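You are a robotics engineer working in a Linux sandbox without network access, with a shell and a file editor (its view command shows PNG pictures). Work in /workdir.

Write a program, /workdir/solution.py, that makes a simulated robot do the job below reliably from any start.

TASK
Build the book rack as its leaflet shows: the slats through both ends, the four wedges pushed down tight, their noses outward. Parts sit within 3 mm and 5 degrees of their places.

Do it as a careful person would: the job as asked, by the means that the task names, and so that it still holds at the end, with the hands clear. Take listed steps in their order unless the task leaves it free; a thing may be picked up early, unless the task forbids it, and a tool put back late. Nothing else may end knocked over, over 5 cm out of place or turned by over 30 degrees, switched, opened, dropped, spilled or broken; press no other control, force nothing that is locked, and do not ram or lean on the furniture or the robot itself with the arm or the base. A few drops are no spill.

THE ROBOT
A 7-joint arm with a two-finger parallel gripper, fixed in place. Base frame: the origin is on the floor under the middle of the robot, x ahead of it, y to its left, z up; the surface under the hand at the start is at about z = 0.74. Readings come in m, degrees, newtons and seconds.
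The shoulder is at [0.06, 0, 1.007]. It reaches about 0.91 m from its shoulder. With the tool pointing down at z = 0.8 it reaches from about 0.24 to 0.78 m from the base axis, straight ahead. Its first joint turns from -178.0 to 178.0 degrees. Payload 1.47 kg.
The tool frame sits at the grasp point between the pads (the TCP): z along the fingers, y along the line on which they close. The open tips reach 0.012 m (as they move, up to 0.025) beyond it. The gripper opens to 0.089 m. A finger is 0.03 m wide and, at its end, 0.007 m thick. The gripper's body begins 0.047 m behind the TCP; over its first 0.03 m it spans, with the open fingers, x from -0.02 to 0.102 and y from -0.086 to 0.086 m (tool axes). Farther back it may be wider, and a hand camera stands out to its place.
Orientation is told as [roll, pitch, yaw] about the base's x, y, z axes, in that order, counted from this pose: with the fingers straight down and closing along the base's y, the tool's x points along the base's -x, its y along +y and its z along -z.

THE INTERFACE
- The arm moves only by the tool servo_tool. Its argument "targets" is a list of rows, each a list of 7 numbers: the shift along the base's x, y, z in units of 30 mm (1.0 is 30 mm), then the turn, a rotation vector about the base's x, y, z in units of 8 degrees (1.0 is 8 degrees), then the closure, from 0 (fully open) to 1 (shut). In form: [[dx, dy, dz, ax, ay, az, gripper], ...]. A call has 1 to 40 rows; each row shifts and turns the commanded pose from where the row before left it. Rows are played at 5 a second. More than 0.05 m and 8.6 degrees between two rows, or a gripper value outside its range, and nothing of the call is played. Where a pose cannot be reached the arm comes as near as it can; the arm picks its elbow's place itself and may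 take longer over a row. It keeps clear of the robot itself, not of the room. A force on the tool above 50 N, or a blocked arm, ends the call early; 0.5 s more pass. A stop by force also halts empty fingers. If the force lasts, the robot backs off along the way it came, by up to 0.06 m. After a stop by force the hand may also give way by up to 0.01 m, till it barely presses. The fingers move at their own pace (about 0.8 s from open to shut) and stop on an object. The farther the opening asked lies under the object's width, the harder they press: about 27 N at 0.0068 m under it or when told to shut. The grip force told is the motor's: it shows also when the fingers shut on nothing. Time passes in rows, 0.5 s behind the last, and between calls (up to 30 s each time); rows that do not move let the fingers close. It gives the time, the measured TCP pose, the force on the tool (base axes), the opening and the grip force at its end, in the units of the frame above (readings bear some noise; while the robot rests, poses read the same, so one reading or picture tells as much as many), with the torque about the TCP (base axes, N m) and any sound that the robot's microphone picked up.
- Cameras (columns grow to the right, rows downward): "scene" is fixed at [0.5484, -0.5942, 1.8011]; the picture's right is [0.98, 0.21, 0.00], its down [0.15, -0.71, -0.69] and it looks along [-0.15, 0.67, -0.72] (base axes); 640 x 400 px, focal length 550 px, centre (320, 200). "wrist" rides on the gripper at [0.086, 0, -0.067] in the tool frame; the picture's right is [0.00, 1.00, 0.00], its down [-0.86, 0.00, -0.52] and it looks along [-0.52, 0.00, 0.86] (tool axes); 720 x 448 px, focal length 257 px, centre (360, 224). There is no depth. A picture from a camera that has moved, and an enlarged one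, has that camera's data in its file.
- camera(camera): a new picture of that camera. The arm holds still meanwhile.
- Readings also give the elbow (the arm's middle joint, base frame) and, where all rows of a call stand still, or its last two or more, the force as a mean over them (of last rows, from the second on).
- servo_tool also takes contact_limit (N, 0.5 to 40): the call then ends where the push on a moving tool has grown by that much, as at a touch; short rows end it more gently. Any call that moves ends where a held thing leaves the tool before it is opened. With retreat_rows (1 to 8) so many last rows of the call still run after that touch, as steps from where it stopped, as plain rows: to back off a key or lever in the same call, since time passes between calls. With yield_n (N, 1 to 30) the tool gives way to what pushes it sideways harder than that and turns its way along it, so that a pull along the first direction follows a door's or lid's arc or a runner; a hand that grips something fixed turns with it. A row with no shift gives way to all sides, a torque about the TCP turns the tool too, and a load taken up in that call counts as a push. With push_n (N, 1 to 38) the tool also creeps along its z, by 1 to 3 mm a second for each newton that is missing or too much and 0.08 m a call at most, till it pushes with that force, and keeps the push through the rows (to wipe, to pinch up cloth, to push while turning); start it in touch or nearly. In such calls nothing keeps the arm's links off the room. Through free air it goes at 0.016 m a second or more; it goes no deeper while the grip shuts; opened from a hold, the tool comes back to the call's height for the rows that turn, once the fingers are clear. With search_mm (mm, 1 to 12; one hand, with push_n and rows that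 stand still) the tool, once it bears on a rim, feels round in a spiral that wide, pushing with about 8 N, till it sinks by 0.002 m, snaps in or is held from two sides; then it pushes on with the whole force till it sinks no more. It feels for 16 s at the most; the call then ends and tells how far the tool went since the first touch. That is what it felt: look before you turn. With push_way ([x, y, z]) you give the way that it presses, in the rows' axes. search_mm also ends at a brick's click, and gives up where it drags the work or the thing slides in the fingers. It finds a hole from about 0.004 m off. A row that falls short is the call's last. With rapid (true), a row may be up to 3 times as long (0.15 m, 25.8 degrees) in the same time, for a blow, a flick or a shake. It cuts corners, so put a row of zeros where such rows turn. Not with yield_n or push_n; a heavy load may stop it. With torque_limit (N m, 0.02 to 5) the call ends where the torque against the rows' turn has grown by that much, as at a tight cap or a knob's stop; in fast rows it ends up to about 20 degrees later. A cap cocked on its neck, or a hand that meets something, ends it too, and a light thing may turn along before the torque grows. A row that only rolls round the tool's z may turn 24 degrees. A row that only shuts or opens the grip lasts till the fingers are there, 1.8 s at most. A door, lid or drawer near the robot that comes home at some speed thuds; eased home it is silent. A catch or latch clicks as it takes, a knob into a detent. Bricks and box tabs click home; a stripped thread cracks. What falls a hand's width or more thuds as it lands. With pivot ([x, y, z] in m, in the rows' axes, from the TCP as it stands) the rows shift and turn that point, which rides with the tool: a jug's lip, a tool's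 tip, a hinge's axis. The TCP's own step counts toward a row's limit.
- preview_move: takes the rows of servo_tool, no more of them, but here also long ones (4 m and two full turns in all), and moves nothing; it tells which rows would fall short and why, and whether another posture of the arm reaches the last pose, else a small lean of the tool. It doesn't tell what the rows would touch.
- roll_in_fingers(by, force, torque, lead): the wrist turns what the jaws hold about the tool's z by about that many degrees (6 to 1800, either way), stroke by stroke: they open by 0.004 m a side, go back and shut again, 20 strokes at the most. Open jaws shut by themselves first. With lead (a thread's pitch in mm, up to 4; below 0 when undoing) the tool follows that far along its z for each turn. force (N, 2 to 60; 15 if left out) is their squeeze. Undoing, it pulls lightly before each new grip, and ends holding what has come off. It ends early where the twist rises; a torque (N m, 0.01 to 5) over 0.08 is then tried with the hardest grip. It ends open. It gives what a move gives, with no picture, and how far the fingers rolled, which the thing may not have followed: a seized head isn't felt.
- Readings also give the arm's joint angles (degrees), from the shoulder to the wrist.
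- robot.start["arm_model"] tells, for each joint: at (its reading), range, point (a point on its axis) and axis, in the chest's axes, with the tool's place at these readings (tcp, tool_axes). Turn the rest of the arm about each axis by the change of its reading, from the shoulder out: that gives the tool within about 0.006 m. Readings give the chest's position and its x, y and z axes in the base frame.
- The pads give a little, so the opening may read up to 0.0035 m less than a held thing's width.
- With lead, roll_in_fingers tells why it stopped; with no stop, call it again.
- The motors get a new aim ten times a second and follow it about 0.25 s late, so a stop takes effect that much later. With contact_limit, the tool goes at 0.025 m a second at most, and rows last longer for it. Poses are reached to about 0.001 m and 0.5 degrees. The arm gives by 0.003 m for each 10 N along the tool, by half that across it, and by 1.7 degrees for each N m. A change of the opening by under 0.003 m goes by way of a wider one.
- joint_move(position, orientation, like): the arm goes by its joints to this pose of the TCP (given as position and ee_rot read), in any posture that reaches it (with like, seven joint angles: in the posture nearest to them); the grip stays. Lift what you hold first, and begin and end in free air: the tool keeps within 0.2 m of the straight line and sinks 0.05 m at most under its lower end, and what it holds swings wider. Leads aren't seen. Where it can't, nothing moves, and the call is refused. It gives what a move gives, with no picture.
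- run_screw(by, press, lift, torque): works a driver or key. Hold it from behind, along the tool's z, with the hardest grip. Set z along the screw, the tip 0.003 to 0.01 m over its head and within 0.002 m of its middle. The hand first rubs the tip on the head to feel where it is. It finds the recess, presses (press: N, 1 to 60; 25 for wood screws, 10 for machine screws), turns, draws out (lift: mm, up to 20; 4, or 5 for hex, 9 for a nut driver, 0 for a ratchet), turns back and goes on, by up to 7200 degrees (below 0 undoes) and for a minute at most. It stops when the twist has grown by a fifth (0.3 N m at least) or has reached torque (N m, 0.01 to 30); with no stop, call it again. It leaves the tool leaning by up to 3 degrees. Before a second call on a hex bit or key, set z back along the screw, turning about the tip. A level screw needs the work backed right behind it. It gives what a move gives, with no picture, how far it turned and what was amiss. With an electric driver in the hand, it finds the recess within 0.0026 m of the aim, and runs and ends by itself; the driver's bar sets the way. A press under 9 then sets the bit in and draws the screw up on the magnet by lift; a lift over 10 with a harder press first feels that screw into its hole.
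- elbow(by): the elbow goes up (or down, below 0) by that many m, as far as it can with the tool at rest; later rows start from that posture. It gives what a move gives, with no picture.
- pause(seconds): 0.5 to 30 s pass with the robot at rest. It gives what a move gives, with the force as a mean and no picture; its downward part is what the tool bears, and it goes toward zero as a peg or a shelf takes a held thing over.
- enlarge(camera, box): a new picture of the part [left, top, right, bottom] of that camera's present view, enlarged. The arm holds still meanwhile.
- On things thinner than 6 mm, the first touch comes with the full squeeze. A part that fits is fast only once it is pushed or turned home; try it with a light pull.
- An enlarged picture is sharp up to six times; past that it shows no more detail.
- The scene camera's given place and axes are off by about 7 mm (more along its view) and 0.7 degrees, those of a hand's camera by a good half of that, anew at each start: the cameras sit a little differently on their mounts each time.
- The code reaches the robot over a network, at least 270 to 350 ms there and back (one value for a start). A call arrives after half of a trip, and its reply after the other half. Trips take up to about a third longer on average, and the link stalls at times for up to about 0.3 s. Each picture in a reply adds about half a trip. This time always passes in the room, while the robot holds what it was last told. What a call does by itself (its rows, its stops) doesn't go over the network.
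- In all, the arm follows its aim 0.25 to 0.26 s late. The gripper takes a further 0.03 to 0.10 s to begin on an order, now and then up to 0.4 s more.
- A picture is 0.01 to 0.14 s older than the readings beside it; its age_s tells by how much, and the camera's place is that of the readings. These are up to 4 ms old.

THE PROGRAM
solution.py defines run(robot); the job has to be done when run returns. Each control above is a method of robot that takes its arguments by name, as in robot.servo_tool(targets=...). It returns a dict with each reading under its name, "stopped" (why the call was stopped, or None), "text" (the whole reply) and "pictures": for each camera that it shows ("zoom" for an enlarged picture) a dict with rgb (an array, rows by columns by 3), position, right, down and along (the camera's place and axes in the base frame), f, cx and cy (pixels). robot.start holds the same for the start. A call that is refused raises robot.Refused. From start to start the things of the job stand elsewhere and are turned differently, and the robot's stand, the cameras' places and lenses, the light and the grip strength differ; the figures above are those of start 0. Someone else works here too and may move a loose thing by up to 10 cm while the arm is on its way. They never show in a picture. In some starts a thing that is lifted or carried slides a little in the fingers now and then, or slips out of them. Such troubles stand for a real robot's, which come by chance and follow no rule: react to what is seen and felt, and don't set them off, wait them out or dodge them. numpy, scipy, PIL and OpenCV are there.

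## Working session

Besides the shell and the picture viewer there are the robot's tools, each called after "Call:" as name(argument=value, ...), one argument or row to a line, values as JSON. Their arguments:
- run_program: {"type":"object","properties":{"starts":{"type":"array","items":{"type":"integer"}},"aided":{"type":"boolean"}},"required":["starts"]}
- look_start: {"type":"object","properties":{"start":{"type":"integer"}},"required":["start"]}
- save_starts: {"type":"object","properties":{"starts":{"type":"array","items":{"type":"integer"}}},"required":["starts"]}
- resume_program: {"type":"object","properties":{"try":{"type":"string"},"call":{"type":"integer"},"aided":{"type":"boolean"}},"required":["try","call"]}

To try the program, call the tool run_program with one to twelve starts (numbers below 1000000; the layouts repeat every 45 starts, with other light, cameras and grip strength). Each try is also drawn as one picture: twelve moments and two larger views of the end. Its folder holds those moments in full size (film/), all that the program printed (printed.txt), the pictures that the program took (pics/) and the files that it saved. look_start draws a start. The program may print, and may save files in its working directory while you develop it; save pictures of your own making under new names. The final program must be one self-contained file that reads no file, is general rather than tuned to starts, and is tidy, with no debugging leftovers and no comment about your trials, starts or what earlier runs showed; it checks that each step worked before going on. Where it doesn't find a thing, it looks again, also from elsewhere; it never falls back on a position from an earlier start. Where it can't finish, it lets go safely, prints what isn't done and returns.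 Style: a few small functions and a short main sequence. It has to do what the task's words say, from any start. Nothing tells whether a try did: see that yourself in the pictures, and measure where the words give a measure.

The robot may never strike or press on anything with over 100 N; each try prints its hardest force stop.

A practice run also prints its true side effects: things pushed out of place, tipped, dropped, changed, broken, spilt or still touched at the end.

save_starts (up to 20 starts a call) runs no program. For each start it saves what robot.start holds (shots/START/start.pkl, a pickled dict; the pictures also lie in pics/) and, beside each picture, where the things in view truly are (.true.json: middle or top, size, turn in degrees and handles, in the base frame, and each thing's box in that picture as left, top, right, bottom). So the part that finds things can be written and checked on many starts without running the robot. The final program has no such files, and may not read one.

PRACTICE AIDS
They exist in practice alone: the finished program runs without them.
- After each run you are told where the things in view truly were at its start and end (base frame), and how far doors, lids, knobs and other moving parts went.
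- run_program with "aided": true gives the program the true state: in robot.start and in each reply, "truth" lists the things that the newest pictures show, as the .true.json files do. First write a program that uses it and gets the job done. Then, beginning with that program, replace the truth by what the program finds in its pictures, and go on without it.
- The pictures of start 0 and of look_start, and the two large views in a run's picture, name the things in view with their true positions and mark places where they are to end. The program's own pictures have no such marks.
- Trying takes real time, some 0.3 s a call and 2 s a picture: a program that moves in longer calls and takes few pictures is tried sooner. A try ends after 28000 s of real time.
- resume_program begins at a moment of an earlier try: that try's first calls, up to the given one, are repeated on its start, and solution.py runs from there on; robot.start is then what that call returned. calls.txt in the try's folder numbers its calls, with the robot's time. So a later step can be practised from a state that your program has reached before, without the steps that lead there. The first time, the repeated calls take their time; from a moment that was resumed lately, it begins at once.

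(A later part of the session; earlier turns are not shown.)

```bash
cd /workdir/dev; cat p6_hand.py; cat hooks.py
```

```text
# ---------------------------------------------------------------- picking, carrying, putting down

class Grip:
    """A way to hold a part, with the variants from which the handiest is taken.

    base, in the part's frame, lies between the fingertips, with its x away from the camera.
    The fingers come down from the hover height at the given opening, and go to the closed one.
    """

    def __init__(self, base, width, opening, hover, closed=0.0, turns=(0,), offsets=(0,), pitches=(0,), rolls=(0,)):
        self.base, self.width, self.opening, self.hover, self.closed = base, width, opening, hover, closed
        self.offset = offsets[0]
        self.variants = list(itertools.product(turns, offsets, pitches, rolls))

    def tool(self, offset=0.0, pitch=0, roll=0):
        lift = 0.0155 * abs(np.sin(np.radians(pitch)))
        return self.base @ tool_pose((offset, 0, lift), 0, pitch, roll) @ shift(z=-fingertip(self.width))


NOSE_GRIP = 0.023       # from a wedge's back to the middle of the fingers, whose knuckles have to pass the end
END_GRIP = Grip(pose((0, 0, 0.058), yaw=90), 0.018, 0.05, 0.075, turns=(0, 180), pitches=(0, -8, 8), rolls=(0, -4, 4))
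SLAT_GRIP, STARTED_SLAT_GRIP = (
    Grip(shift(z=-0.0045), 0.042, 0.054, 0.1, 0.0403, turns, (0.015, 0, -0.015, 0.03, -0.03), (0, -5, 5, -10, 10), (0, -4, 4))
    for turns in ((0, 180), (0,)))
WEDGE_GRIP = Grip(pose((NOSE_GRIP, 0, -0.0268), yaw=180), 0.012, 0.04, 0.06, rolls=(0, -3, 3, -6, 6, -9, 9))


def fallen_grip(wedge, pitch, yaw=0):
    """A grip on the head of a wedge that lies, with the hand leaning so far towards the head."""
    width = 0.0247 if abs(wedge[2, 1]) > 0.7 else 0.012
    ground = place(wedge, WEDGE.corners[WEDGE.corners[:, 2] > -0.02])[:, 2].min()
    base = pose((*place(wedge, (0.012, 0, -0.009))[:2], ground + MM), yaw=yaw_of(wedge @ pose(pitch=-90)))
    return Grip(inv(wedge) @ base @ pose((-0.011, 0, 0), yaw=yaw), width, width + 0.016, 0.06, pitches=[pitch])


class Hand:
    """The arm among the things of the latest survey, with the part that it holds."""

    def __init__(self, robot):
        self.arm, self.survey = Arm(robot), None
        self.load = self.grip = None
        self.held = None        # the load's pose in the tool frame
        self.frame = None       # where the load was picked up; corrected in place when it is put down
        self.engaged = False    # whether the load is in the rack, so that it can't be put back

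    @property
    def carried(self):
        return self.arm.tool @ self.held

    def others(self, frame):
        """The things that may hide the one at that pose."""
        things = [thing for thing in self.survey.things if thing[1] is not frame]
        return things + [(self.load, self.carried)] if self.load else things

    def sight(self, shape, frame, spread, view=None, about=None):
        """Correct a thing's pose, in place, from a close view."""
        view = view or self.arm.close_view(place(frame, shape.cloud))
        fit = Fit(shape, frame.copy(), [view], spread, about, self.others(frame))
        if fit.score < 0.38:
            raise Trouble(f"{shape.name} is not where it was")
        frame[:] = fit.pose

    def sight_load(self, view=None):
        """See how the load sits in the fingers."""
        view = view or self.arm.close_view(place(self.carried, self.load.corners))
        shape, pivot = HELD_WEDGE if self.load is WEDGE else self.load, view.tool @ shift(z=0.015)
        fit = best_fit((Fit(shape, view.tool @ self.held, [view], [slide, 0.4, 1.5 * slide, 0.4, slide, 0.4], pivot)
                        for slide in (1, 3, 8)), enough=0.5)
        if fit is None:
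            raise Trouble(f"{self.load.name} is not in the fingers as it was")
        self.held = inv(view.tool) @ fit.pose

    def travel(self, goal, rest=2):
        """Go round or over everything to that tool pose, or to as near above it as is clear."""
        body, heights = hand_solid(self.arm.reading["width"]).outline(0.025), self.survey.heights()
        if self.load:
            body = np.r_[body, place(self.held, self.load.outline(0.012))]
            heights, hazard = grown(heights, 0.014) + 0.016, np.clip(0.07 - distance_to(~self.survey.table), 0, None)
        else:
            heights, hazard = grown(heights, 0.02).clip(END_TOP + 0.01) + 0.02, 0 * heights
        path = route(self.arm.aim, goal, body, heights, hazard)
        if path[0, 2] > self.arm.aim[2, 3] + MM:
            self.arm.rise(path[0, 2] - self.arm.aim[2, 3])
        self.arm.follow(path, 0.16 if self.load else 0.22, rest)

    def inspect(self, target, distance, turn, down, pitch=0):
        """Bring the camera to look at a point; turn tells how far it is from facing the robot."""
        self.travel(drawn_in(self.arm.facing(target, distance, bearing(target) + 180 + turn, down, pitch)))

    def carry(self, frame):
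        self.travel(frame @ inv(self.held))
        self.sight_load()

    def tightness(self, opening, without):
        """A function that tells what it costs to bring the hand, so far open, to a tool pose."""
        hand, heights = hand_solid(opening).outline(0.012), self.survey.heights(without)
        heights += 0.004 * (heights > min((frame[2, 3] for frame in without), default=2) - TABLE - 0.002)
        margins = [(grown(heights, by), weight) for by, weight in ((0, 200), (0.01, 3), (0.02, 1))]
        return lambda tool: strain(tool) + sum(weight * (clearance(plan, place(tool, hand)) < -0.002)
                                               for plan, weight in margins)

    def choose_grip(self, frame, grip, goals):
        """The variant of a grip that best suits a part and one of its goals, after its cost."""
        cost, options = self.tightness(grip.opening, [frame]), []
        for turn, offset, pitch, roll in grip.variants:
            at_goal = min((strain(goal @ grip.tool(offset, pitch)) for goal in goals), default=0)
            options.append((cost(frame @ pose(yaw=turn) @ grip.tool(offset, pitch, roll)) + at_goal
                            + abs(offset - grip.offset) / 0.015 + 2 * (abs(offset) > 0.02)
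                            + abs(pitch) / 6 + abs(roll) / 2, turn, offset, pitch, roll))
        return min(options)

    def free(self, slat):
        """Where a slat leaves the fingers no room, draw it aside, pressing on it with the shut fingertips."""
        if self.choose_grip(slat, SLAT_GRIP, [])[0] < 100:
            return
        heights, options = self.survey.heights([slat]), []
        to_press, to_grip = (self.tightness(opening, [slat]) for opening in (0, SLAT_GRIP.opening))
        tool = min((way @ tool_pose((0, 0, SLAT_HALF + fingertip(0)), 0) for way in both_ways(slat)), key=to_press)
        for length, angle in itertools.product((0.02, 0.035, 0.05), range(0, 360, 30)):
            step = np.r_[arc((0, 0), length, [yaw_of(slat) + angle])[0], 0]
            swept = place(slat, SLAT.cloud) + step * np.array([0.5, 1])[:, None, None]
            bumps = (clearance(heights, swept) < -0.003).any() or self.survey.table[cells(swept)].mean() < 0.9
            room = min(to_grip(pose(step) @ way @ SLAT_GRIP.tool()) for way in both_ways(slat))
            options.append((200 * bumps + room + to_press(pose(step) @ tool) + 30 * length, tuple(step)))
        cost, step = min(options)
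        if cost + to_press(tool) > 100:
            raise NoRoom("the hand cannot get at a slat")
        self.arm.set_opening(0)
        self.travel(shift(z=0.006) @ tool)
        self.arm.move(shift(z=0.006) @ tool, 0.1)
        self.arm.rise(-0.012, 0.02, contact_limit=3)
        self.arm.move(pose(step) @ self.arm.aim, 0.03, push_n=6)
        self.arm.rise(0.05)
        slat[:3, 3] += step

    def pick(self, shape, frame, grip, goals=()):
        arm = self.arm
        if grip is SLAT_GRIP:
            self.free(frame)
        cost, turn, offset, pitch, roll = self.choose_grip(frame, grip, goals)
        if cost > 100:
            raise NoRoom(f"the hand cannot get at {shape.name}")
        frame[:] = frame @ pose(yaw=turn)
        arm.set_opening(grip.opening)
        hover = shift(z=grip.hover) @ frame @ grip.tool(offset, pitch, roll)
        self.travel(hover, rest=0)
        arm.move(hover, rest=2)
        if grip is WEDGE_GRIP:
            self.sight(WEDGE_HEAD, frame, [2, 2, 0.5, 0.5, 0.3, 2.5])
        else:
            self.sight(shape, frame, [2, 2, 1.5, 1.5, 1.5, 2.5])
        if shape is SLAT and lies_flat(frame):
            frame[:] = levelled(frame)
        tool = frame @ grip.tool(offset, pitch, roll)
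        arm.move(shift(z=grip.hover - 0.03) @ tool, 0.1)
        if arm.move(tool, 0.05, contact_limit=6) and arm.tool[2, 3] > tool[2, 3] + 0.003:
            raise Trouble(f"the fingers met something on their way to {shape.name}")
        arm.settle(tool)
        arm.set_opening(max(grip.closed, grip.width - MM) if roll and shape is WEDGE else grip.closed)
        for wider in np.array([0.4, 0.8, 0]) * MM:
            if shape is SLAT and not 2.3 < arm.reading["gripper_force"] < 6.5:
                arm.set_opening(grip.closed + wider)
        if abs(arm.reading["width"] - grip.width) > 0.004 or arm.reading["gripper_force"] < 2:
            raise Trouble(f"the fingers missed {shape.name}")
        self.survey.remove(frame)
        self.load, self.grip, self.held, self.frame = shape, grip, inv(grip.tool(offset, pitch)), frame
        self.engaged = False
        if roll and shape is WEDGE:
            arm.rise(0.034, 0.04)
            arm.set_opening(grip.closed)

    def turn_for(self, goal):
        """Count the load, which is alike both ways, as held the way that suits the wrist at the goal."""
        def cost(held):
            tool = goal @ inv(held)
            return strain(tool) + 0.002 * abs(coordinates(tool)[3] - coordinates(self.arm.aim)[3])

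        self.held = min(both_ways(self.held), key=cost)

    def lower(self, frame):
        """Bring the load down until it bears, about at that pose."""
        self.arm.go(shift(z=0.005) @ frame @ inv(self.held))
        self.arm.rise(-0.009, 0.02, contact_limit=3)

    def leave(self, opening):
        """Open the fingers so far; returns where the load was left."""
        self.frame[:] = self.carried
        self.survey.add(self.load, self.frame)
        self.load = None
        self.arm.set_opening(opening)
        return self.frame

    def release(self, rise):
        frame = self.leave(self.grip.width + 0.012)
        self.arm.rise(rise)
        return frame

    def put(self, goal):
        if self.load is not WEDGE:
            self.turn_for(goal)
        self.carry(goal)
        self.lower(goal)
        return self.release(self.grip.hover)

    def feed(self, over):
        """Lower the wedge into the hole under that pose, feeling along the rim if need be; tells whether it went in."""
        arm, tip = self.arm, place(self.held, WEDGE_TIP)

        def off():
            return place(inv(over) @ arm.tool, tip) - WEDGE_TIP

        arm.settle(over @ inv(self.held), (0.8, 0.3, 1.2), tip)
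        for reach in np.array([1.5, 1.5, 2.5, 2.5, 0]) * MM:
            arm.rise(-0.014 - off()[2], 0.02, contact_limit=3)
            _, aside, height = off()
            if height < -0.009:
                return True
            if reach:
                across = -(aside + np.copysign(reach, aside)) * over[:3, 1]
                arm.move(pose(across) @ arm.aim, 0.003, push_n=2, push_way=[0, 0, -1])
        arm.move(over @ inv(self.held), 0.04, rest=1)
        return False

    def stow(self, goal):
        """Stand the wedge in a hole of the holder."""
        over = goal @ shift(z=0.033)
        self.carry(over)
        self.arm.move(over @ inv(self.held), 0.06)
        for aside in np.array([(0, 0), (2, 0), (-2, 0), (0, 3), (0, -3)]) * MM:
            if self.feed(over @ shift(*aside)):
                self.arm.rise((goal - self.carried)[2, 3] + 0.01, 0.02, contact_limit=3)
                return self.release(0.04)
        raise Trouble("the wedge does not go into the holder")

    def let_go(self, trouble):
        """Put the load back, or else down where it is, and draw the open hand up."""
        if self.load and not self.engaged and not isinstance(trouble, Slip):
            try:
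                (self.stow if self.grip is WEDGE_GRIP else self.put)(self.frame.copy())
            except Trouble as further:
                with contextlib.suppress(Trouble):
                    if not isinstance(further, Slip):
                        self.arm.rise(TABLE - place(self.carried, self.load.corners)[:, 2].min(), contact_limit=3)
        self.load = None
        for step, size in ((self.arm.set_opening, min(self.arm.reading["width"] + 0.014, 0.06)), (self.arm.rise, 0.08)):
            with contextlib.suppress(Trouble):
                step(size)
"""dev only: logging wrappers around core"""
import sys,pickle,builtins,time,traceback,functools
sys.path.insert(0,'/workdir/dev')
import core,viz
from core import *
_f=open('log.txt','w')
def log(*a): builtins.print(*a,file=_f,flush=True)
def both(*a): log('PRINT',*a); builtins.print(*a)
core.print=both
SC=np.array([1e3,1e3,1e3,1,1,1])
def fmt(x,p=1): return np.array2string(np.asarray(x,float),precision=p,suppress_small=True,max_line_width=200,separator=' ').replace('  ',' ').replace('  ',' ')
def pf(f): return fmt(np.r_[f[:3,3]*1e3,Rotation.from_matrix(f[:3,:3]).as_euler('xyz',degrees=True)])
class St: n=0; calls=0; job=None; depth=0; truth=None; pics=[]
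class Proxy:
    def __init__(s,r): s.r=r; s.start=r.start; s.Refused=r.Refused
    def __getattr__(s,k):
        f=getattr(s.r,k)
        def g(**a):
            St.calls+=1
            try: r=f(**a)
            except s.Refused as e: log('REFUSED',k,str(e)[:300]); raise
            if r.get('truth'): St.truth=r['truth']
            if k in('servo_tool','joint_move'):
                lim={x[:4]:y for x,y in a.items() if x not in('targets','position','orientation','like','push_way')}
                snd=[l for l in r['text'].split('\n') if 'sound' in l or 'heard' in l or 'thud' in l]
                if (lim and lim.get('cont')!=6) or r['stopped'] or snd or (k=='joint_move' and St.calls<5) or norm(r['wrist_force'])>5 or 'out of reach' in r['text']:
                    log('   c%d t%.0f'%(St.calls,r['time_s']),k[:5],len(a.get('targets',[])),lim,'at',fmt(np.array(r['position'])*1e3),r['ee_rot'],'F',r['wrist_force'],r.get('mean force',''),'w',r['width'],(r['stopped'] or '').replace('the force on the tool changed by as much as was asked','TOUCH')[:90].split('; the comm')[0],*snd, r['joint angles'] if k=='joint_move' else '')
            return r
        return g
_fi=Fit.__init__
def fi(f,shape,guess,views,spread,*a,**k):
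    _fi(f,shape,guess,views,spread,*a,**k)
    if len(views)>2: St.sv.append('%s %.2f'%(shape.name.split()[-1],f.score)); return
    St.n+=1
    log('   fit',St.n,shape.name,'%.2f'%f.score,'off',fmt(untwist(inv(guess)@f.pose)*SC),'pose',pf(f.pose))
    if shape is HELD_WEDGE: v=views[0]; pickle.dump((cv2.imencode('.jpg',v.rgb,[1,95])[1],v.told,v.f,v.centre,v.tool,v.lens.error,v.lens.tint,guess),open('held%03d.pkl'%St.n,'wb'))
    if f.lines: cv2.imwrite('fit%03d.jpg'%St.n,viz.overlay(f,0,label=str(St.n)),[1,80])
    else: cv2.imwrite('fit%03d.jpg'%St.n,views[0].rgb[...,::-1])
Fit.__init__=fi; St.sv=[]
def trace(cls,name,after=None):
    f=getattr(cls,name)
    def g(s,*a,**k):
        St.job=s if cls is not Arm else St.job
        d=[x.name if isinstance(x,Shape) else pf(x) if getattr(x,'shape',0)==(4,4) else x for x in a if not isinstance(x,(list,View,Grip))]
        log(' '*St.depth+'>',name,*d,'c%d'%St.calls); St.depth+=1
        try: r=f(s,*a,**k)
        finally: St.depth-=1
        if after: after(s,r)
        return r
    setattr(cls,name,g)
def surveyed(j,r):
    log('   survey',*St.sv,'| t%.0f'%j.arm.reading['time_s']); St.sv=[]
    log('   ends',*map(pf,j.ends),'slats',*map(pf,j.slats),'wedges',len(j.wedges))
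_S=Survey.__init__
def si(s,views):
    St.pics.append((St.calls,[(v.rgb,v.told,v.f,v.centre,v.tool) for v in views],views[0].lens.error.copy()))
    if St.keep: pickle.dump(St.pics[-1],open('survey%d.pkl'%St.calls,'wb'))
    _S(s,views)
Survey.__init__=si; St.keep=True
def state(j):
    N=lambda k:(k[0] is SLAT,*k[1:])
    return dict(site=j.site,ends=j.ends,holes=j.holes,fitted={N(k):v for k,v in j.fitted.items()},error=j.arm.lens.error,closure=1-j.arm.opening/FULL_OPENING,mount=j.arm.mount,tint=j.arm.lens.tint)
_la=Job.look_around
def la(j,*a):
    pickle.dump(state(j),open('state%d.pkl'%St.calls,'wb')); return _la(j,*a)
Job.look_around=la
trace(Job,'look_around',surveyed)
trace(Job,'calibrate',lambda j,r:log('   lens',fmt(untwist(j.arm.lens.error)*SC,2)))
trace(Job,'press',lambda j,r:None)
for n in 'stand_first_end fit_slat fit_wedge fit_second_end tighten let_go push_slat retrieve_wedge insert_wedge find_fallen_wedge stow feed free straighten_rack'.split(): trace(Job,n)
trace(Hand,'pick',lambda j,r:log('   held: width',j.arm.reading['width'],'grip',j.arm.reading['gripper_force'],pf(j.held)))
trace(Hand,'carry'); trace(Hand,'put')
_rt=core.route
def rt(start,goal,body,*a):
    p=_rt(start,goal,body,*a); log('   route z %.0f..%.0f..%.0f'%(p[0,2]*1e3,p[:,2].max()*1e3,p[-1,2]*1e3),'goal',fmt(coordinates(goal)*SC),'turn %.0f'%(p[-1,3]-p[0,3]),'bend %.0f'%(1e3*norm(p[20,:2]-(p[0,:2]+p[-1,:2])/2)));return p
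core.route=rt
_bt=core.bare_tenon
def bt(v,s): r=_bt(v,s); log('   bare %.1f'%(r*1e3)); return r
core.bare_tenon=bt
def go(robot):
    try: core.run(Proxy(robot))
    except Stop: pass
    except Exception: log(traceback.format_exc()); builtins.print('CRASH',traceback.format_exc()[-300:])

def resume(robot,run,call,step,start):
    """continue from the look_around that began after that call"""
    st=pickle.load(open(f'/workdir/runs/{run}/state{call}.pkl','rb'))
    s0=pickle.load(open(f'/workdir/shots/{start}/start.pkl','rb'))
    robot.start['pictures']=s0['pictures']; j=Job(Proxy(robot))
    j.site,j.ends,j.holes=st['site'],st['ends'],st['holes']; j.fitted={(SLAT if k[0] else WEDGE,*k[1:]):v for k,v in st['fitted'].items()}
    j.arm.lens.error,j.arm.opening,j.arm.mount,j.arm.lens.tint=st['error'],(1-st['closure'])*FULL_OPENING,st['mount'],st['tint']
    j.arm.lens.calibrated=True
    return j

_ps=Job.push_slat
def ps(j,side,out):
    arm=j.arm; mv=arm.move
    def ft():
        R=j.carried[:3,:3]; r=arm.reading
        return np.r_[np.array(r['wrist_force'])@R, np.array(r['ft_torque'])@R*100]
    base=ft()
    log('   base',fmt(base),'w',arm.reading['width'],arm.reading['gripper_force'],'slat',pf(inv(seat(j.rack,side))@j.carried))
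    def move(*a,**k):
        r=mv(*a,**k); log('   ft',fmt(ft()-base),'w',arm.reading['width'],arm.reading['gripper_force'],'slat',pf(inv(seat(j.rack,side))@j.carried)); return r
    arm.move=move
    try: return _ps(j,side,out)
    finally: del arm.move
Job.push_slat=ps
_so=Arm.set_opening
def so(a,o):
    _so(a,o)
    if .039<o<.043 and o!=.04: log('   opening %.1f -> %.1f F %.1f'%(o*1e3,a.reading['width']*1e3,a.reading['gripper_force']))
Arm.set_opening=so
trace(Job,'park')
class Stop(Exception): pass
def until(name):
    def stop(*a): raise Stop()
    setattr(Job,name,stop)
```

```bash
cd /workdir/dev; cat p3_arm.py p4_survey.py p5_plan.py
```

```text
# ---------------------------------------------------------------- the arm

DOWN = pose(pitch=180)
SHOULDER_AT = np.array([0.06, 0.0, 1.007])
FULL_OPENING = 0.089


class Trouble(Exception):
    """A step went wrong; looking again may mend it."""


class Slip(Trouble):
    """The load has left the fingers."""


class NoRoom(Trouble):
    """There is no room for a part or for the hand."""


def tool_pose(xyz, yaw, pitch=0, roll=0):
    """The fingers point down; yaw is the heading along which the wrist camera looks."""
    return pose(xyz, roll, pitch, yaw) @ DOWN


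def bearing(points):
    return np.degrees(np.arctan2(points[..., 1] - SHOULDER_AT[1], points[..., 0] - SHOULDER_AT[0]))


def radius(points):
    return norm((points - SHOULDER_AT)[..., :2], axis=-1)


def wrist_of(tool):
    return tool[..., :3, 3] - 0.2468 * tool[..., :3, 2]


def wrist_turn(tool):
    """About what the last joint reads at that pose."""
    return wrap(bearing(wrist_of(tool)) - 180 - yaw_of(tool @ DOWN))


def reach_left(tool):
    """How much farther out the arm could hold that pose."""
    arm, axis = wrist_of(tool) - SHOULDER_AT, tool[..., :3, 2]
    return 0.6488 - np.hypot((arm * axis).sum(-1), norm(np.cross(arm, axis), axis=-1) - 0.076)


def drawn_in(tool):
    """That pose, or the first one on the way to the robot that is within reach."""
    for _ in range(3):
        tool = pose(min(reach_left(tool) - 0.005, 0) * unit((tool[:3, 3] - SHOULDER_AT) * (1, 1, 0))) @ tool
    return tool


def coordinates(tool):
    """Place, yaw, pitch and roll of a tool pose, with the yaw wound as the wrist can reach it."""
    roll, pitch, _ = Rotation.from_matrix((tool @ DOWN)[:3, :3]).as_euler("xyz", degrees=True)
    return np.r_[tool[:3, 3], bearing(wrist_of(tool)) - 180 - wrist_turn(tool), pitch, roll]


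def difference(goal, frame):
    """The shift, and the turn about the base's axes, that bring a frame to a goal."""
    return np.r_[goal[:3, 3] - frame[:3, 3], untwist(goal @ inv(frame))[3:]]


def moved(frame, six):
    result = twist(six) @ frame
    result[:3, 3] = frame[:3, 3] + six[:3]
    return result


class Arm:
    def __init__(self, robot):
        self.robot, self.reading, self.opening = robot, robot.start, FULL_OPENING
        self.aim = self.tool
        self.mount = inv(self.tool) @ camera_pose(robot.start["pictures"]["wrist"])
        self.lens = Lens()

    @property
    def tool(self):
        return pose(self.reading["position"], *self.reading["ee_rot"]) @ DOWN

    def play(self, frames, **limits):
        """Pass through the frames; tells whether one of the limits ended that early."""
        rows = [[*map(float, difference(b, a) / ([0.03] * 3 + [8] * 3)), 1 - self.opening / FULL_OPENING]
                for a, b in zip([self.aim] + frames, frames)]
        for first in range(0, len(rows), 40):
            self.reading = self.robot.servo_tool(targets=rows[first:first + 40], **limits)
            stopped = self.reading["stopped"] or ("out of reach" if "out of reach" in self.reading["text"] else "")
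            if stopped:
                self.aim = self.tool
                if limits and "as much as was asked" in stopped:
                    return True
                raise Slip("it slipped out of the fingers") if "left the tool" in stopped else Trouble(stopped)
        self.aim = self.tool if "push_n" in limits else frames[-1]
        return False

    def follow(self, path, speed=0.2, rest=0, **limits):
        """Go along a path of coordinates, easing in and out, then stand still for some rows."""
        steps = np.diff(path, axis=0)
        rows = np.cumsum(np.r_[0, np.maximum(5 * norm(steps[:, :3], axis=1) / speed, norm(steps[:, 3:], axis=1) / 8.3)])
        count = int(1.57 * rows[-1]) + 1
        times = rows[-1] * np.r_[(1 - np.cos(np.pi * np.arange(1, count + 1) / count)) / 2, np.ones(rest)]
        path = np.transpose([np.interp(times, rows, column) for column in np.transpose(path)])
        return self.play([drawn_in(tool_pose(c[:3], *c[3:])) for c in path], **limits)

    def move(self, goal, speed=0.2, rest=0, **limits):
        return self.follow([coordinates(self.aim), coordinates(goal)], speed, rest, **limits)

    def rise(self, by, speed=0.1, **limits):
        return self.move(shift(z=by) @ self.aim, speed, **limits)

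    def swing(self, goal):
        """Go there through free air and arrive with the elbow up."""
        like = [bearing(wrist_of(goal)), 0, 0, 100, 0, 80, wrist_turn(goal)]
        turn = Rotation.from_matrix((goal @ DOWN)[:3, :3]).as_euler("xyz", degrees=True)
        try:
            self.reading = self.robot.joint_move(position=goal[:3, 3].tolist(), orientation=turn.tolist(),
                                                 like=list(map(float, like)))
            self.aim = self.tool
        except self.robot.Refused:
            self.move(goal)

    def settle(self, goal, tolerance=(1, 1, 1), tip=(0, 0, 0)):
        """Take out what friction in the joints leaves between a point that rides on the tool and its goal.

        The tolerance is in mm along the tool's axes.
        """
        for attempt in range(9):
            error, miss = difference(goal, self.tool), place(goal, tip) - place(self.tool, tip)
            if norm(error[3:]) > 0.6 and attempt < 2:
                self.play([moved(self.aim, error * np.repeat([0.6, 1], 3))])
            elif (np.abs(miss @ goal[:3, :3]) > np.array(tolerance) * MM).any():
                self.play([pose(0.6 * miss) @ self.aim])
            else:
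                return

    def go(self, goal, *precision):
        self.move(goal, 0.06)
        self.settle(goal, *precision)

    def set_opening(self, opening):
        self.opening = float(np.clip(opening, 0, FULL_OPENING))
        self.play([self.aim] * 2)

    def view(self, picture):
        tool = camera_pose(picture) @ inv(self.mount)
        return View(picture, self.lens, tool, [(hand_solid(self.reading["width"], camera=False), tool)])

    def wide_view(self):
        return self.view(self.robot.camera(camera="wrist")["pictures"]["wrist"])

    def close_view(self, points):
        """An enlarged picture of the part of the wrist camera's view that holds those points."""
        wide = self.robot.start["pictures"]["wrist"]
        size = np.array(wide["rgb"].shape[1::-1])
        local = place(inv(self.tool @ self.mount @ self.lens.error), points)
        pixels = np.clip(wide["f"] * local[:, :2] / local[:, 2:].clip(0.01) + size / 2, 0, size)
        half = size / 2 * np.clip((np.ptp(pixels, axis=0) / size).max() * 1.1, 1 / 6, 1)
        middle = np.clip((pixels.min(0) + pixels.max(0)) / 2, half, size - half)
        box = [int(round(edge)) for edge in np.r_[middle - half, middle + half]]
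        return self.view(self.robot.enlarge(camera="wrist", box=box)["pictures"]["zoom"])

    def facing(self, target, distance, yaw, down, pitch=0):
        """The tool pose that has the camera so far from the target, looking so many degrees down at it."""
        tool = tool_pose(np.zeros(3), yaw, pitch)
        eye = target - distance * pose(pitch=down, yaw=yaw)[:3, 0]
        return tool_pose(eye - (tool @ self.mount)[:3, 3], yaw, pitch)


# ---------------------------------------------------------------- the survey

CELL, PROBES = 0.004, 120
PLAN = np.stack(np.meshgrid(*[np.arange(-0.3, 0.95, CELL)] * 2, [0.0], indexing="ij"), -1)[:, :, 0]


def cells(points):
    index = np.rint((points[..., :2] - PLAN[0, 0, :2]) / CELL).astype(int).clip(0, len(PLAN) - 1)
    return index[..., 0], index[..., 1]


def stamped(plan, spots, offsets, layers=0):
    """By spot and offset, what a plan (or a stack of plans) holds at each offset from each spot."""
    stride = len(PLAN)
    steps = np.rint(offsets[:, :2] / CELL).astype(int) @ (stride, 1) + layers * stride ** 2
    return plan.take(np.ravel_multi_index(cells(spots), PLAN.shape[:2])[:, None] + steps, mode="clip")


def grown(plan, by):
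    size = 2 * round(by / CELL) + 1
    return cv2.dilate(np.float32(plan), cv2.getStructuringElement(cv2.MORPH_ELLIPSE, (size, size)))


def distance_to(mask):
    return np.minimum(CELL * cv2.distanceTransform(np.uint8(~mask), cv2.DIST_L2, 5), 1)


def spanned(indices):
    """The convex part of the plan that those cells span."""
    hull = cv2.convexHull(np.int32(indices)[:, ::-1].copy())
    return cv2.fillConvexPoly(np.zeros(PLAN.shape[:2], np.uint8), hull, 1) > 0


def relief(things):
    """How high above the table those (shape, pose) pairs stand in each cell."""
    height = np.zeros(PLAN.shape[:2])
    for shape, frame in things:
        points = place(frame, shape.cloud)
        np.maximum.at(height, cells(points), points[:, 2] + MM - TABLE)
    return height


def some(points, count):
    """A choice of those points that favours the outlying ones."""
    weights = ((points - points.mean(0))[:, :2] ** 2).sum(1)
    weights += 0.3 * weights.mean()
    return np.random.default_rng(0).choice(points, count, p=weights / weights.sum())


class Survey:
    """Views of the table from several places, and the things found in them so far."""

    def __init__(self, views):
        self.views, self.things = views, []
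        self.colours = [log_colour(cv2.GaussianBlur(view.rgb, (3, 3), 0)) for view in views]
        like, seen = self.plans(GREEN, [TABLE])
        green = cv2.morphologyEx(np.uint8((like * seen).max(0)[0] > 0.35), cv2.MORPH_OPEN, np.ones((3, 3)))
        _, patches, stats, _ = cv2.connectedComponentsWithStats(green)
        self.bare = (green > 0) & (stats[patches, cv2.CC_STAT_AREA] > 0.08 ** 2 / CELL ** 2)
        inner = np.argwhere(distance_to(~self.bare) > 0.02)
        if not len(inner):
            raise Trouble("the table is not to be seen")
        self.table = grown(spanned(inner), 0.02) > 0
        self.air = spanned(np.r_[inner, np.c_[cells(np.array([(-0.3, 0), (0, -0.3), (0.9, -0.3)]))]]) & ~self.table
        self.known = self.bare | self.air

    def add(self, shape, frame):
        self.things.append((shape, frame))
        self.known |= grown(relief(self.things[-1:]), 0.016) > 0
        return frame

    def remove(self, frame):
        self.things = [thing for thing in self.things if thing[1] is not frame]

    def plans(self, colours, heights):
        """By view, height and cell: how like those colours it looks, and whether it is seen at all."""
        plans = []
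        for view, colour in zip(self.views, self.colours):
            like = np.float32(view.likeness(colour, colours))
            plans.append([view.sample(np.dstack([like, 1 - view.mask(view.blockers + self.things, z)]), PLAN + (0, 0, z))
                          for z in heights])
        return np.moveaxis(plans, -1, 0)

    def likeness(self, shape, frame):
        """From 0 to 1: how far a shape at that pose has its colour in the views that show it."""
        points = place(frame, shape.cloud[shape.gap(shape.cloud) < -0.004])
        return np.median([view.sample(np.float32(view.likeness(colour, shape.colours)), points[None]).mean()
                          for view, colour in zip(self.views, self.colours) if view.shows(points).all()] or [0])

    def guesses(self, shape, rests, turn=180):
        """Poses, the best first, in which a shape has its colour inside it and not beside it."""
        shell = shape.grid(0.004, 0.012)
        shell = shell[np.abs(shape.gap(shell) - 0.008) < 0.004]
        probes = []
        for rest in rests:
            inside, outside = place(rest, some(shape.cloud, PROBES)), place(rest, shell)
            beside = np.abs(outside[:, 2] - inside[:, 2].mean()) < np.abs(inside[:, 2] - inside[:, 2].mean()).max()
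            probes.append(np.r_[inside, some(outside[beside], PROBES)])
        heights = np.arange(np.min(probes, (0, 1))[2] + 0.004, np.max(probes, (0, 1))[2] + 0.004, 0.008)
        like, seen = self.plans(shape.colours, heights)
        shown = seen.sum(0) > 1.5
        volume = np.exp((np.log(like + 0.05) * seen).sum(0) / (seen.sum(0) + 1e-3)) * shown
        likely = self.table & (radius(PLAN) < 0.8) & (grown(volume.max(0), 0.02) > 0.3)
        spots = PLAN[::2, ::2][likely[::2, ::2]]
        rows = []
        for rest, points in zip(rests, probes):
            layers = np.abs(points[:, 2:] - heights).argmin(1)
            for yaw in range(0, turn, 6):
                total, count = (stamped(plan, spots, place(pose(yaw=yaw), points), layers).reshape(-1, 2, PROBES).sum(2)
                                for plan in (volume, shown))
                scores = total / (count + 0.15 * PROBES) @ (1, -0.7)
                rows += [(scores[k], spots[k], yaw, rest) for k in np.argsort(-scores)[:50]]
        rows.sort(key=lambda row: -row[0])
        for _ in range(6):
            if rows:
                _, spot, yaw, rest = rows[0]
                yield pose(spot, yaw=yaw) @ rest
                rows = [row for row in rows if norm(row[1] - spot) > 0.02 or abs(wrap(360 / turn * (row[2] - yaw))) > 40]

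    def find(self, shape, rests, spread, hints=(), turn=180):
        """The pose of one more thing of that shape, which is at one of the hints or lies in one of the rests."""
        hints = [hint for hint in hints if all(norm((hint - frame)[:3, 3]) > 0.02 for _, frame in self.things)]
        guesses = itertools.chain(hints, self.guesses(shape, [shift(z=TABLE) @ rest for rest in rests], turn))
        fit = best_fit(Fit(shape, guess, self.views, spread, blockers=self.things) for guess in guesses)
        if fit is None:
            raise Trouble(f"{shape.name} is not to be seen")
        return self.add(shape, fit.pose)

    def heights(self, without=()):
        """How high it is in each cell without the things at those poses. What is unknown rises steeply."""
        rest = [thing for thing in self.things if not any(thing[1] is frame for frame in without)]
        return np.maximum(relief(rest), np.minimum(3 * distance_to(self.known), 0.27))


# ---------------------------------------------------------------- where things go

def patch(x, y):
    """A lattice of points over a rectangle."""
    xs, ys = (np.linspace(low, high, int((high - low) / 0.025) + 2) for low, high in (x, y))
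    return np.array([(u, v, 0) for u in xs for v in ys])


# In the rack's frame, which is the first end's with x along the slats:
FLOOR = patch((-0.05, 0.284), (-0.066, 0.066))      # what the parts stand on
PATH = patch((-0.05, 0.322), (-0.066, 0.066))       # what the parts pass over
ROOM = patch((-0.165, 0.35), (-0.105, 0.105))       # what the hand passes over
STATIONS = [(x, y, heading) for x, heading in ((-0.035, 0), (0.09, 180), (0.213, 180)) for y in (-MORTISE_Y, MORTISE_Y)]
ZONE = {END: ROOM, SLAT: PATH, WEDGE: FLOOR}
SPARE = 0.006
ELBOW_ROOM = 0.12       # from the first end to the middle of a part that is yet to be picked up


def crowding(gap, wanted):
    """What a gap costs: nothing when it is as wide as wanted, and much when it is too narrow."""
    return np.clip(1 - gap / wanted, 0, 1) ** 2 + 1000 * np.clip(SPARE - gap, 0, None) / SPARE


def strain(tool):
    """What it costs to hold the tool so: nothing while that is well within the arm's reach and the wrist's range."""
    slack = 176 - np.abs(wrist_turn(tool)) - 100 * (1 + tool[..., 2, 2])
    return crowding(reach_left(tool) - 0.005, 0.015) + crowding(slack * MM, 0.03) + crowding(radius(wrist_of(tool)) - 0.25, 0.05)


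def cheapest(allowed, cost):
    """Of the poses on the allowed cells, turned anyhow, the one that costs least; and that cost."""
    coarse, options = PLAN[::2, ::2][allowed[::2, ::2]], []
    costs = np.array([cost(coarse, pose(yaw=yaw)) for yaw in range(0, 360, 6)])
    for turn in np.argsort(costs.min(1))[:8]:
        spots = PLAN[allowed & (norm(PLAN - coarse[costs[turn].argmin()], axis=-1) < 0.02)]
        for yaw in 6 * turn + np.arange(-3, 3):
            fine = cost(spots, pose(yaw=yaw))
            options.append((pose(spots[fine.argmin()] + (0, 0, TABLE), yaw=yaw), fine.min()))
    return min(options, key=lambda option: option[1])


def gap_to(shape, frame):
    return distance_to(relief([(shape, frame)]) > 0)


def in_the_way(shape, frame, rack):
    return gap_to(shape, frame)[cells(place(rack, ZONE[shape]))].min() < SPARE or norm((frame - rack)[:2, 3]) < ELBOW_ROOM


def choose_site(survey, ends, slats):
    """Where to stand the first end, so that there is room to build and little has to be put aside."""
    fixed = survey.heights(ends + slats)
    needs = [(distance_to(fixed > 0), FLOOR, 0.03), (distance_to(fixed > 0.013), PATH, 0.02),
             (distance_to(fixed > 0.08), ROOM, 0.03), (distance_to(~survey.table), FLOOR, 0.07)]
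    to_ends, to_slats = ([gap_to(shape, frame) for frame in frames] for shape, frames in ((END, ends), (SLAT, slats)))

    def cost(spots, turn):
        def gap(plan, zone):
            return stamped(plan, spots, place(turn, zone)).min(1)

        total = sum(crowding(gap(plan, zone), wanted) for plan, zone, wanted in needs)
        total += np.min([2 * crowding(gap(plan, ROOM), 0.03).clip(max=1) for plan in to_ends], axis=0)
        for plan, slat in zip(to_slats, slats):
            total += 2 * crowding(gap(plan, PATH), 0.03).clip(max=1)
            total += np.clip((ELBOW_ROOM + 0.05 - norm((spots - slat[:3, 3])[:, :2], axis=1)) / 0.05, 0, 1)
        for x, y, heading in STATIONS:
            points = spots + place(turn, (x, y, 0))
            slack = np.abs(wrap(yaw_of(turn) + heading - bearing(points)))
            total += crowding((slack - 6) * MM, 0.03) + crowding(0.71 - radius(points), 0.07)
        return total + crowding(0.742 - radius(spots + place(turn, (0.288, 0, 0))), 0.05)

    site, cost = cheapest(survey.table & (radius(PLAN) < 0.72), cost)
    if cost > 100:
        raise NoRoom("there is no room to build")
    return site


def choose_parking(survey, shape, frame, rest, tool, site=None):
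    """A level place off the site where a part, lying in that rest, can be picked up again with the tool so."""
    heights = survey.heights([frame])
    taken = (grown(heights, CELL) - heights > 0.003) | (heights > 0.014) | ~survey.table
    allowed = survey.table & (np.abs(radius(PLAN) - 0.55) < 0.17)
    if site is not None:
        taken |= grown(spanned(np.c_[cells(place(site, ZONE[shape]))]), 0.008) > 0
        allowed &= norm((PLAN - site[:3, 3])[..., :2], axis=-1) > ELBOW_ROOM + 0.01
    level = distance_to(taken)
    corners, hand = place(rest, shape.corners), place(rest @ tool, hand_solid(0.06).outline(0.03))
    footprint, around = patch(*np.transpose([corners.min(0), corners.max(0)])[:2]), grown(heights, 0.02)

    def cost(spots, turn):
        tools = np.tile(shift(z=TABLE) @ turn @ rest @ tool, (len(spots), 1, 1))
        tools[:, :3, 3] += spots
        room = (hand[:, 2] + heights[cells(spots)][:, None] - stamped(around, spots, place(turn, hand))).min(1)
        return (crowding(stamped(level, spots, place(turn, footprint)).min(1), 0.025) + 1000 * (room < -0.002)
                + 2 * strain(tools) + norm((spots - frame[:3, 3])[:, :2], axis=1))

    spot, cost = cheapest(allowed, cost)
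    if cost > 100:
        raise NoRoom(f"there is no room to put {shape.name} down")
    return shift(z=heights[cells(spot[:3, 3])]) @ spot @ rest


def clearance(heights, points):
    """How far the lowest of some points is above what stands under it."""
    return (points[..., 2] - TABLE - heights[cells(points)]).min(-1)


def route(start, goal, body, heights, hazard):
    """The way from above one tool pose to another on which a body clears the heights, yet stays low."""
    a, b = coordinates(start), coordinates(goal)
    share = np.linspace(0, 1, 41)[:, None]
    bulge, ways = share * (1 - share), []
    for haste in (-1, 0, 1):
        line = a + (share + haste * bulge * np.repeat([0, 1], 3)) * (b - a)
        turned = np.array([place(tool_pose(np.zeros(3), *c[3:]), body) for c in line])
        for bend in itertools.product([0, -0.04, 0.04, -0.09, 0.09, -0.16, 0.16], repeat=2):
            path = line + 4 * bulge * np.r_[bend, 0, 0, 0, 0]
            path[:, 2] -= clearance(heights, turned + path[:, None, :3]).clip(max=0)
            steps = np.diff(path, axis=0)
            run = np.cumsum(np.r_[0, norm(steps[:, :2], axis=1) + 2 * MM * norm(steps[:, 3:], axis=1)])
            path[:, 2] = (path[:, 2] - np.abs(run - run[:, None])).max(1)
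            spots = path[:, :3]
            awkward = (np.clip(np.abs(radius(spots) - 0.49) - 0.2, 0, None) + hazard[cells(spots)]
                       + 0.01 * np.clip(np.abs(bearing(spots) - 180 - path[:, 3]) - 168, 0, None))
            ways.append((spots[:, 2].mean() + 0.3 * spots[:, 2].max() + 0.1 * run[-1] + 10 * awkward.mean(), path))
    return min(ways, key=lambda way: way[0])[1]
```

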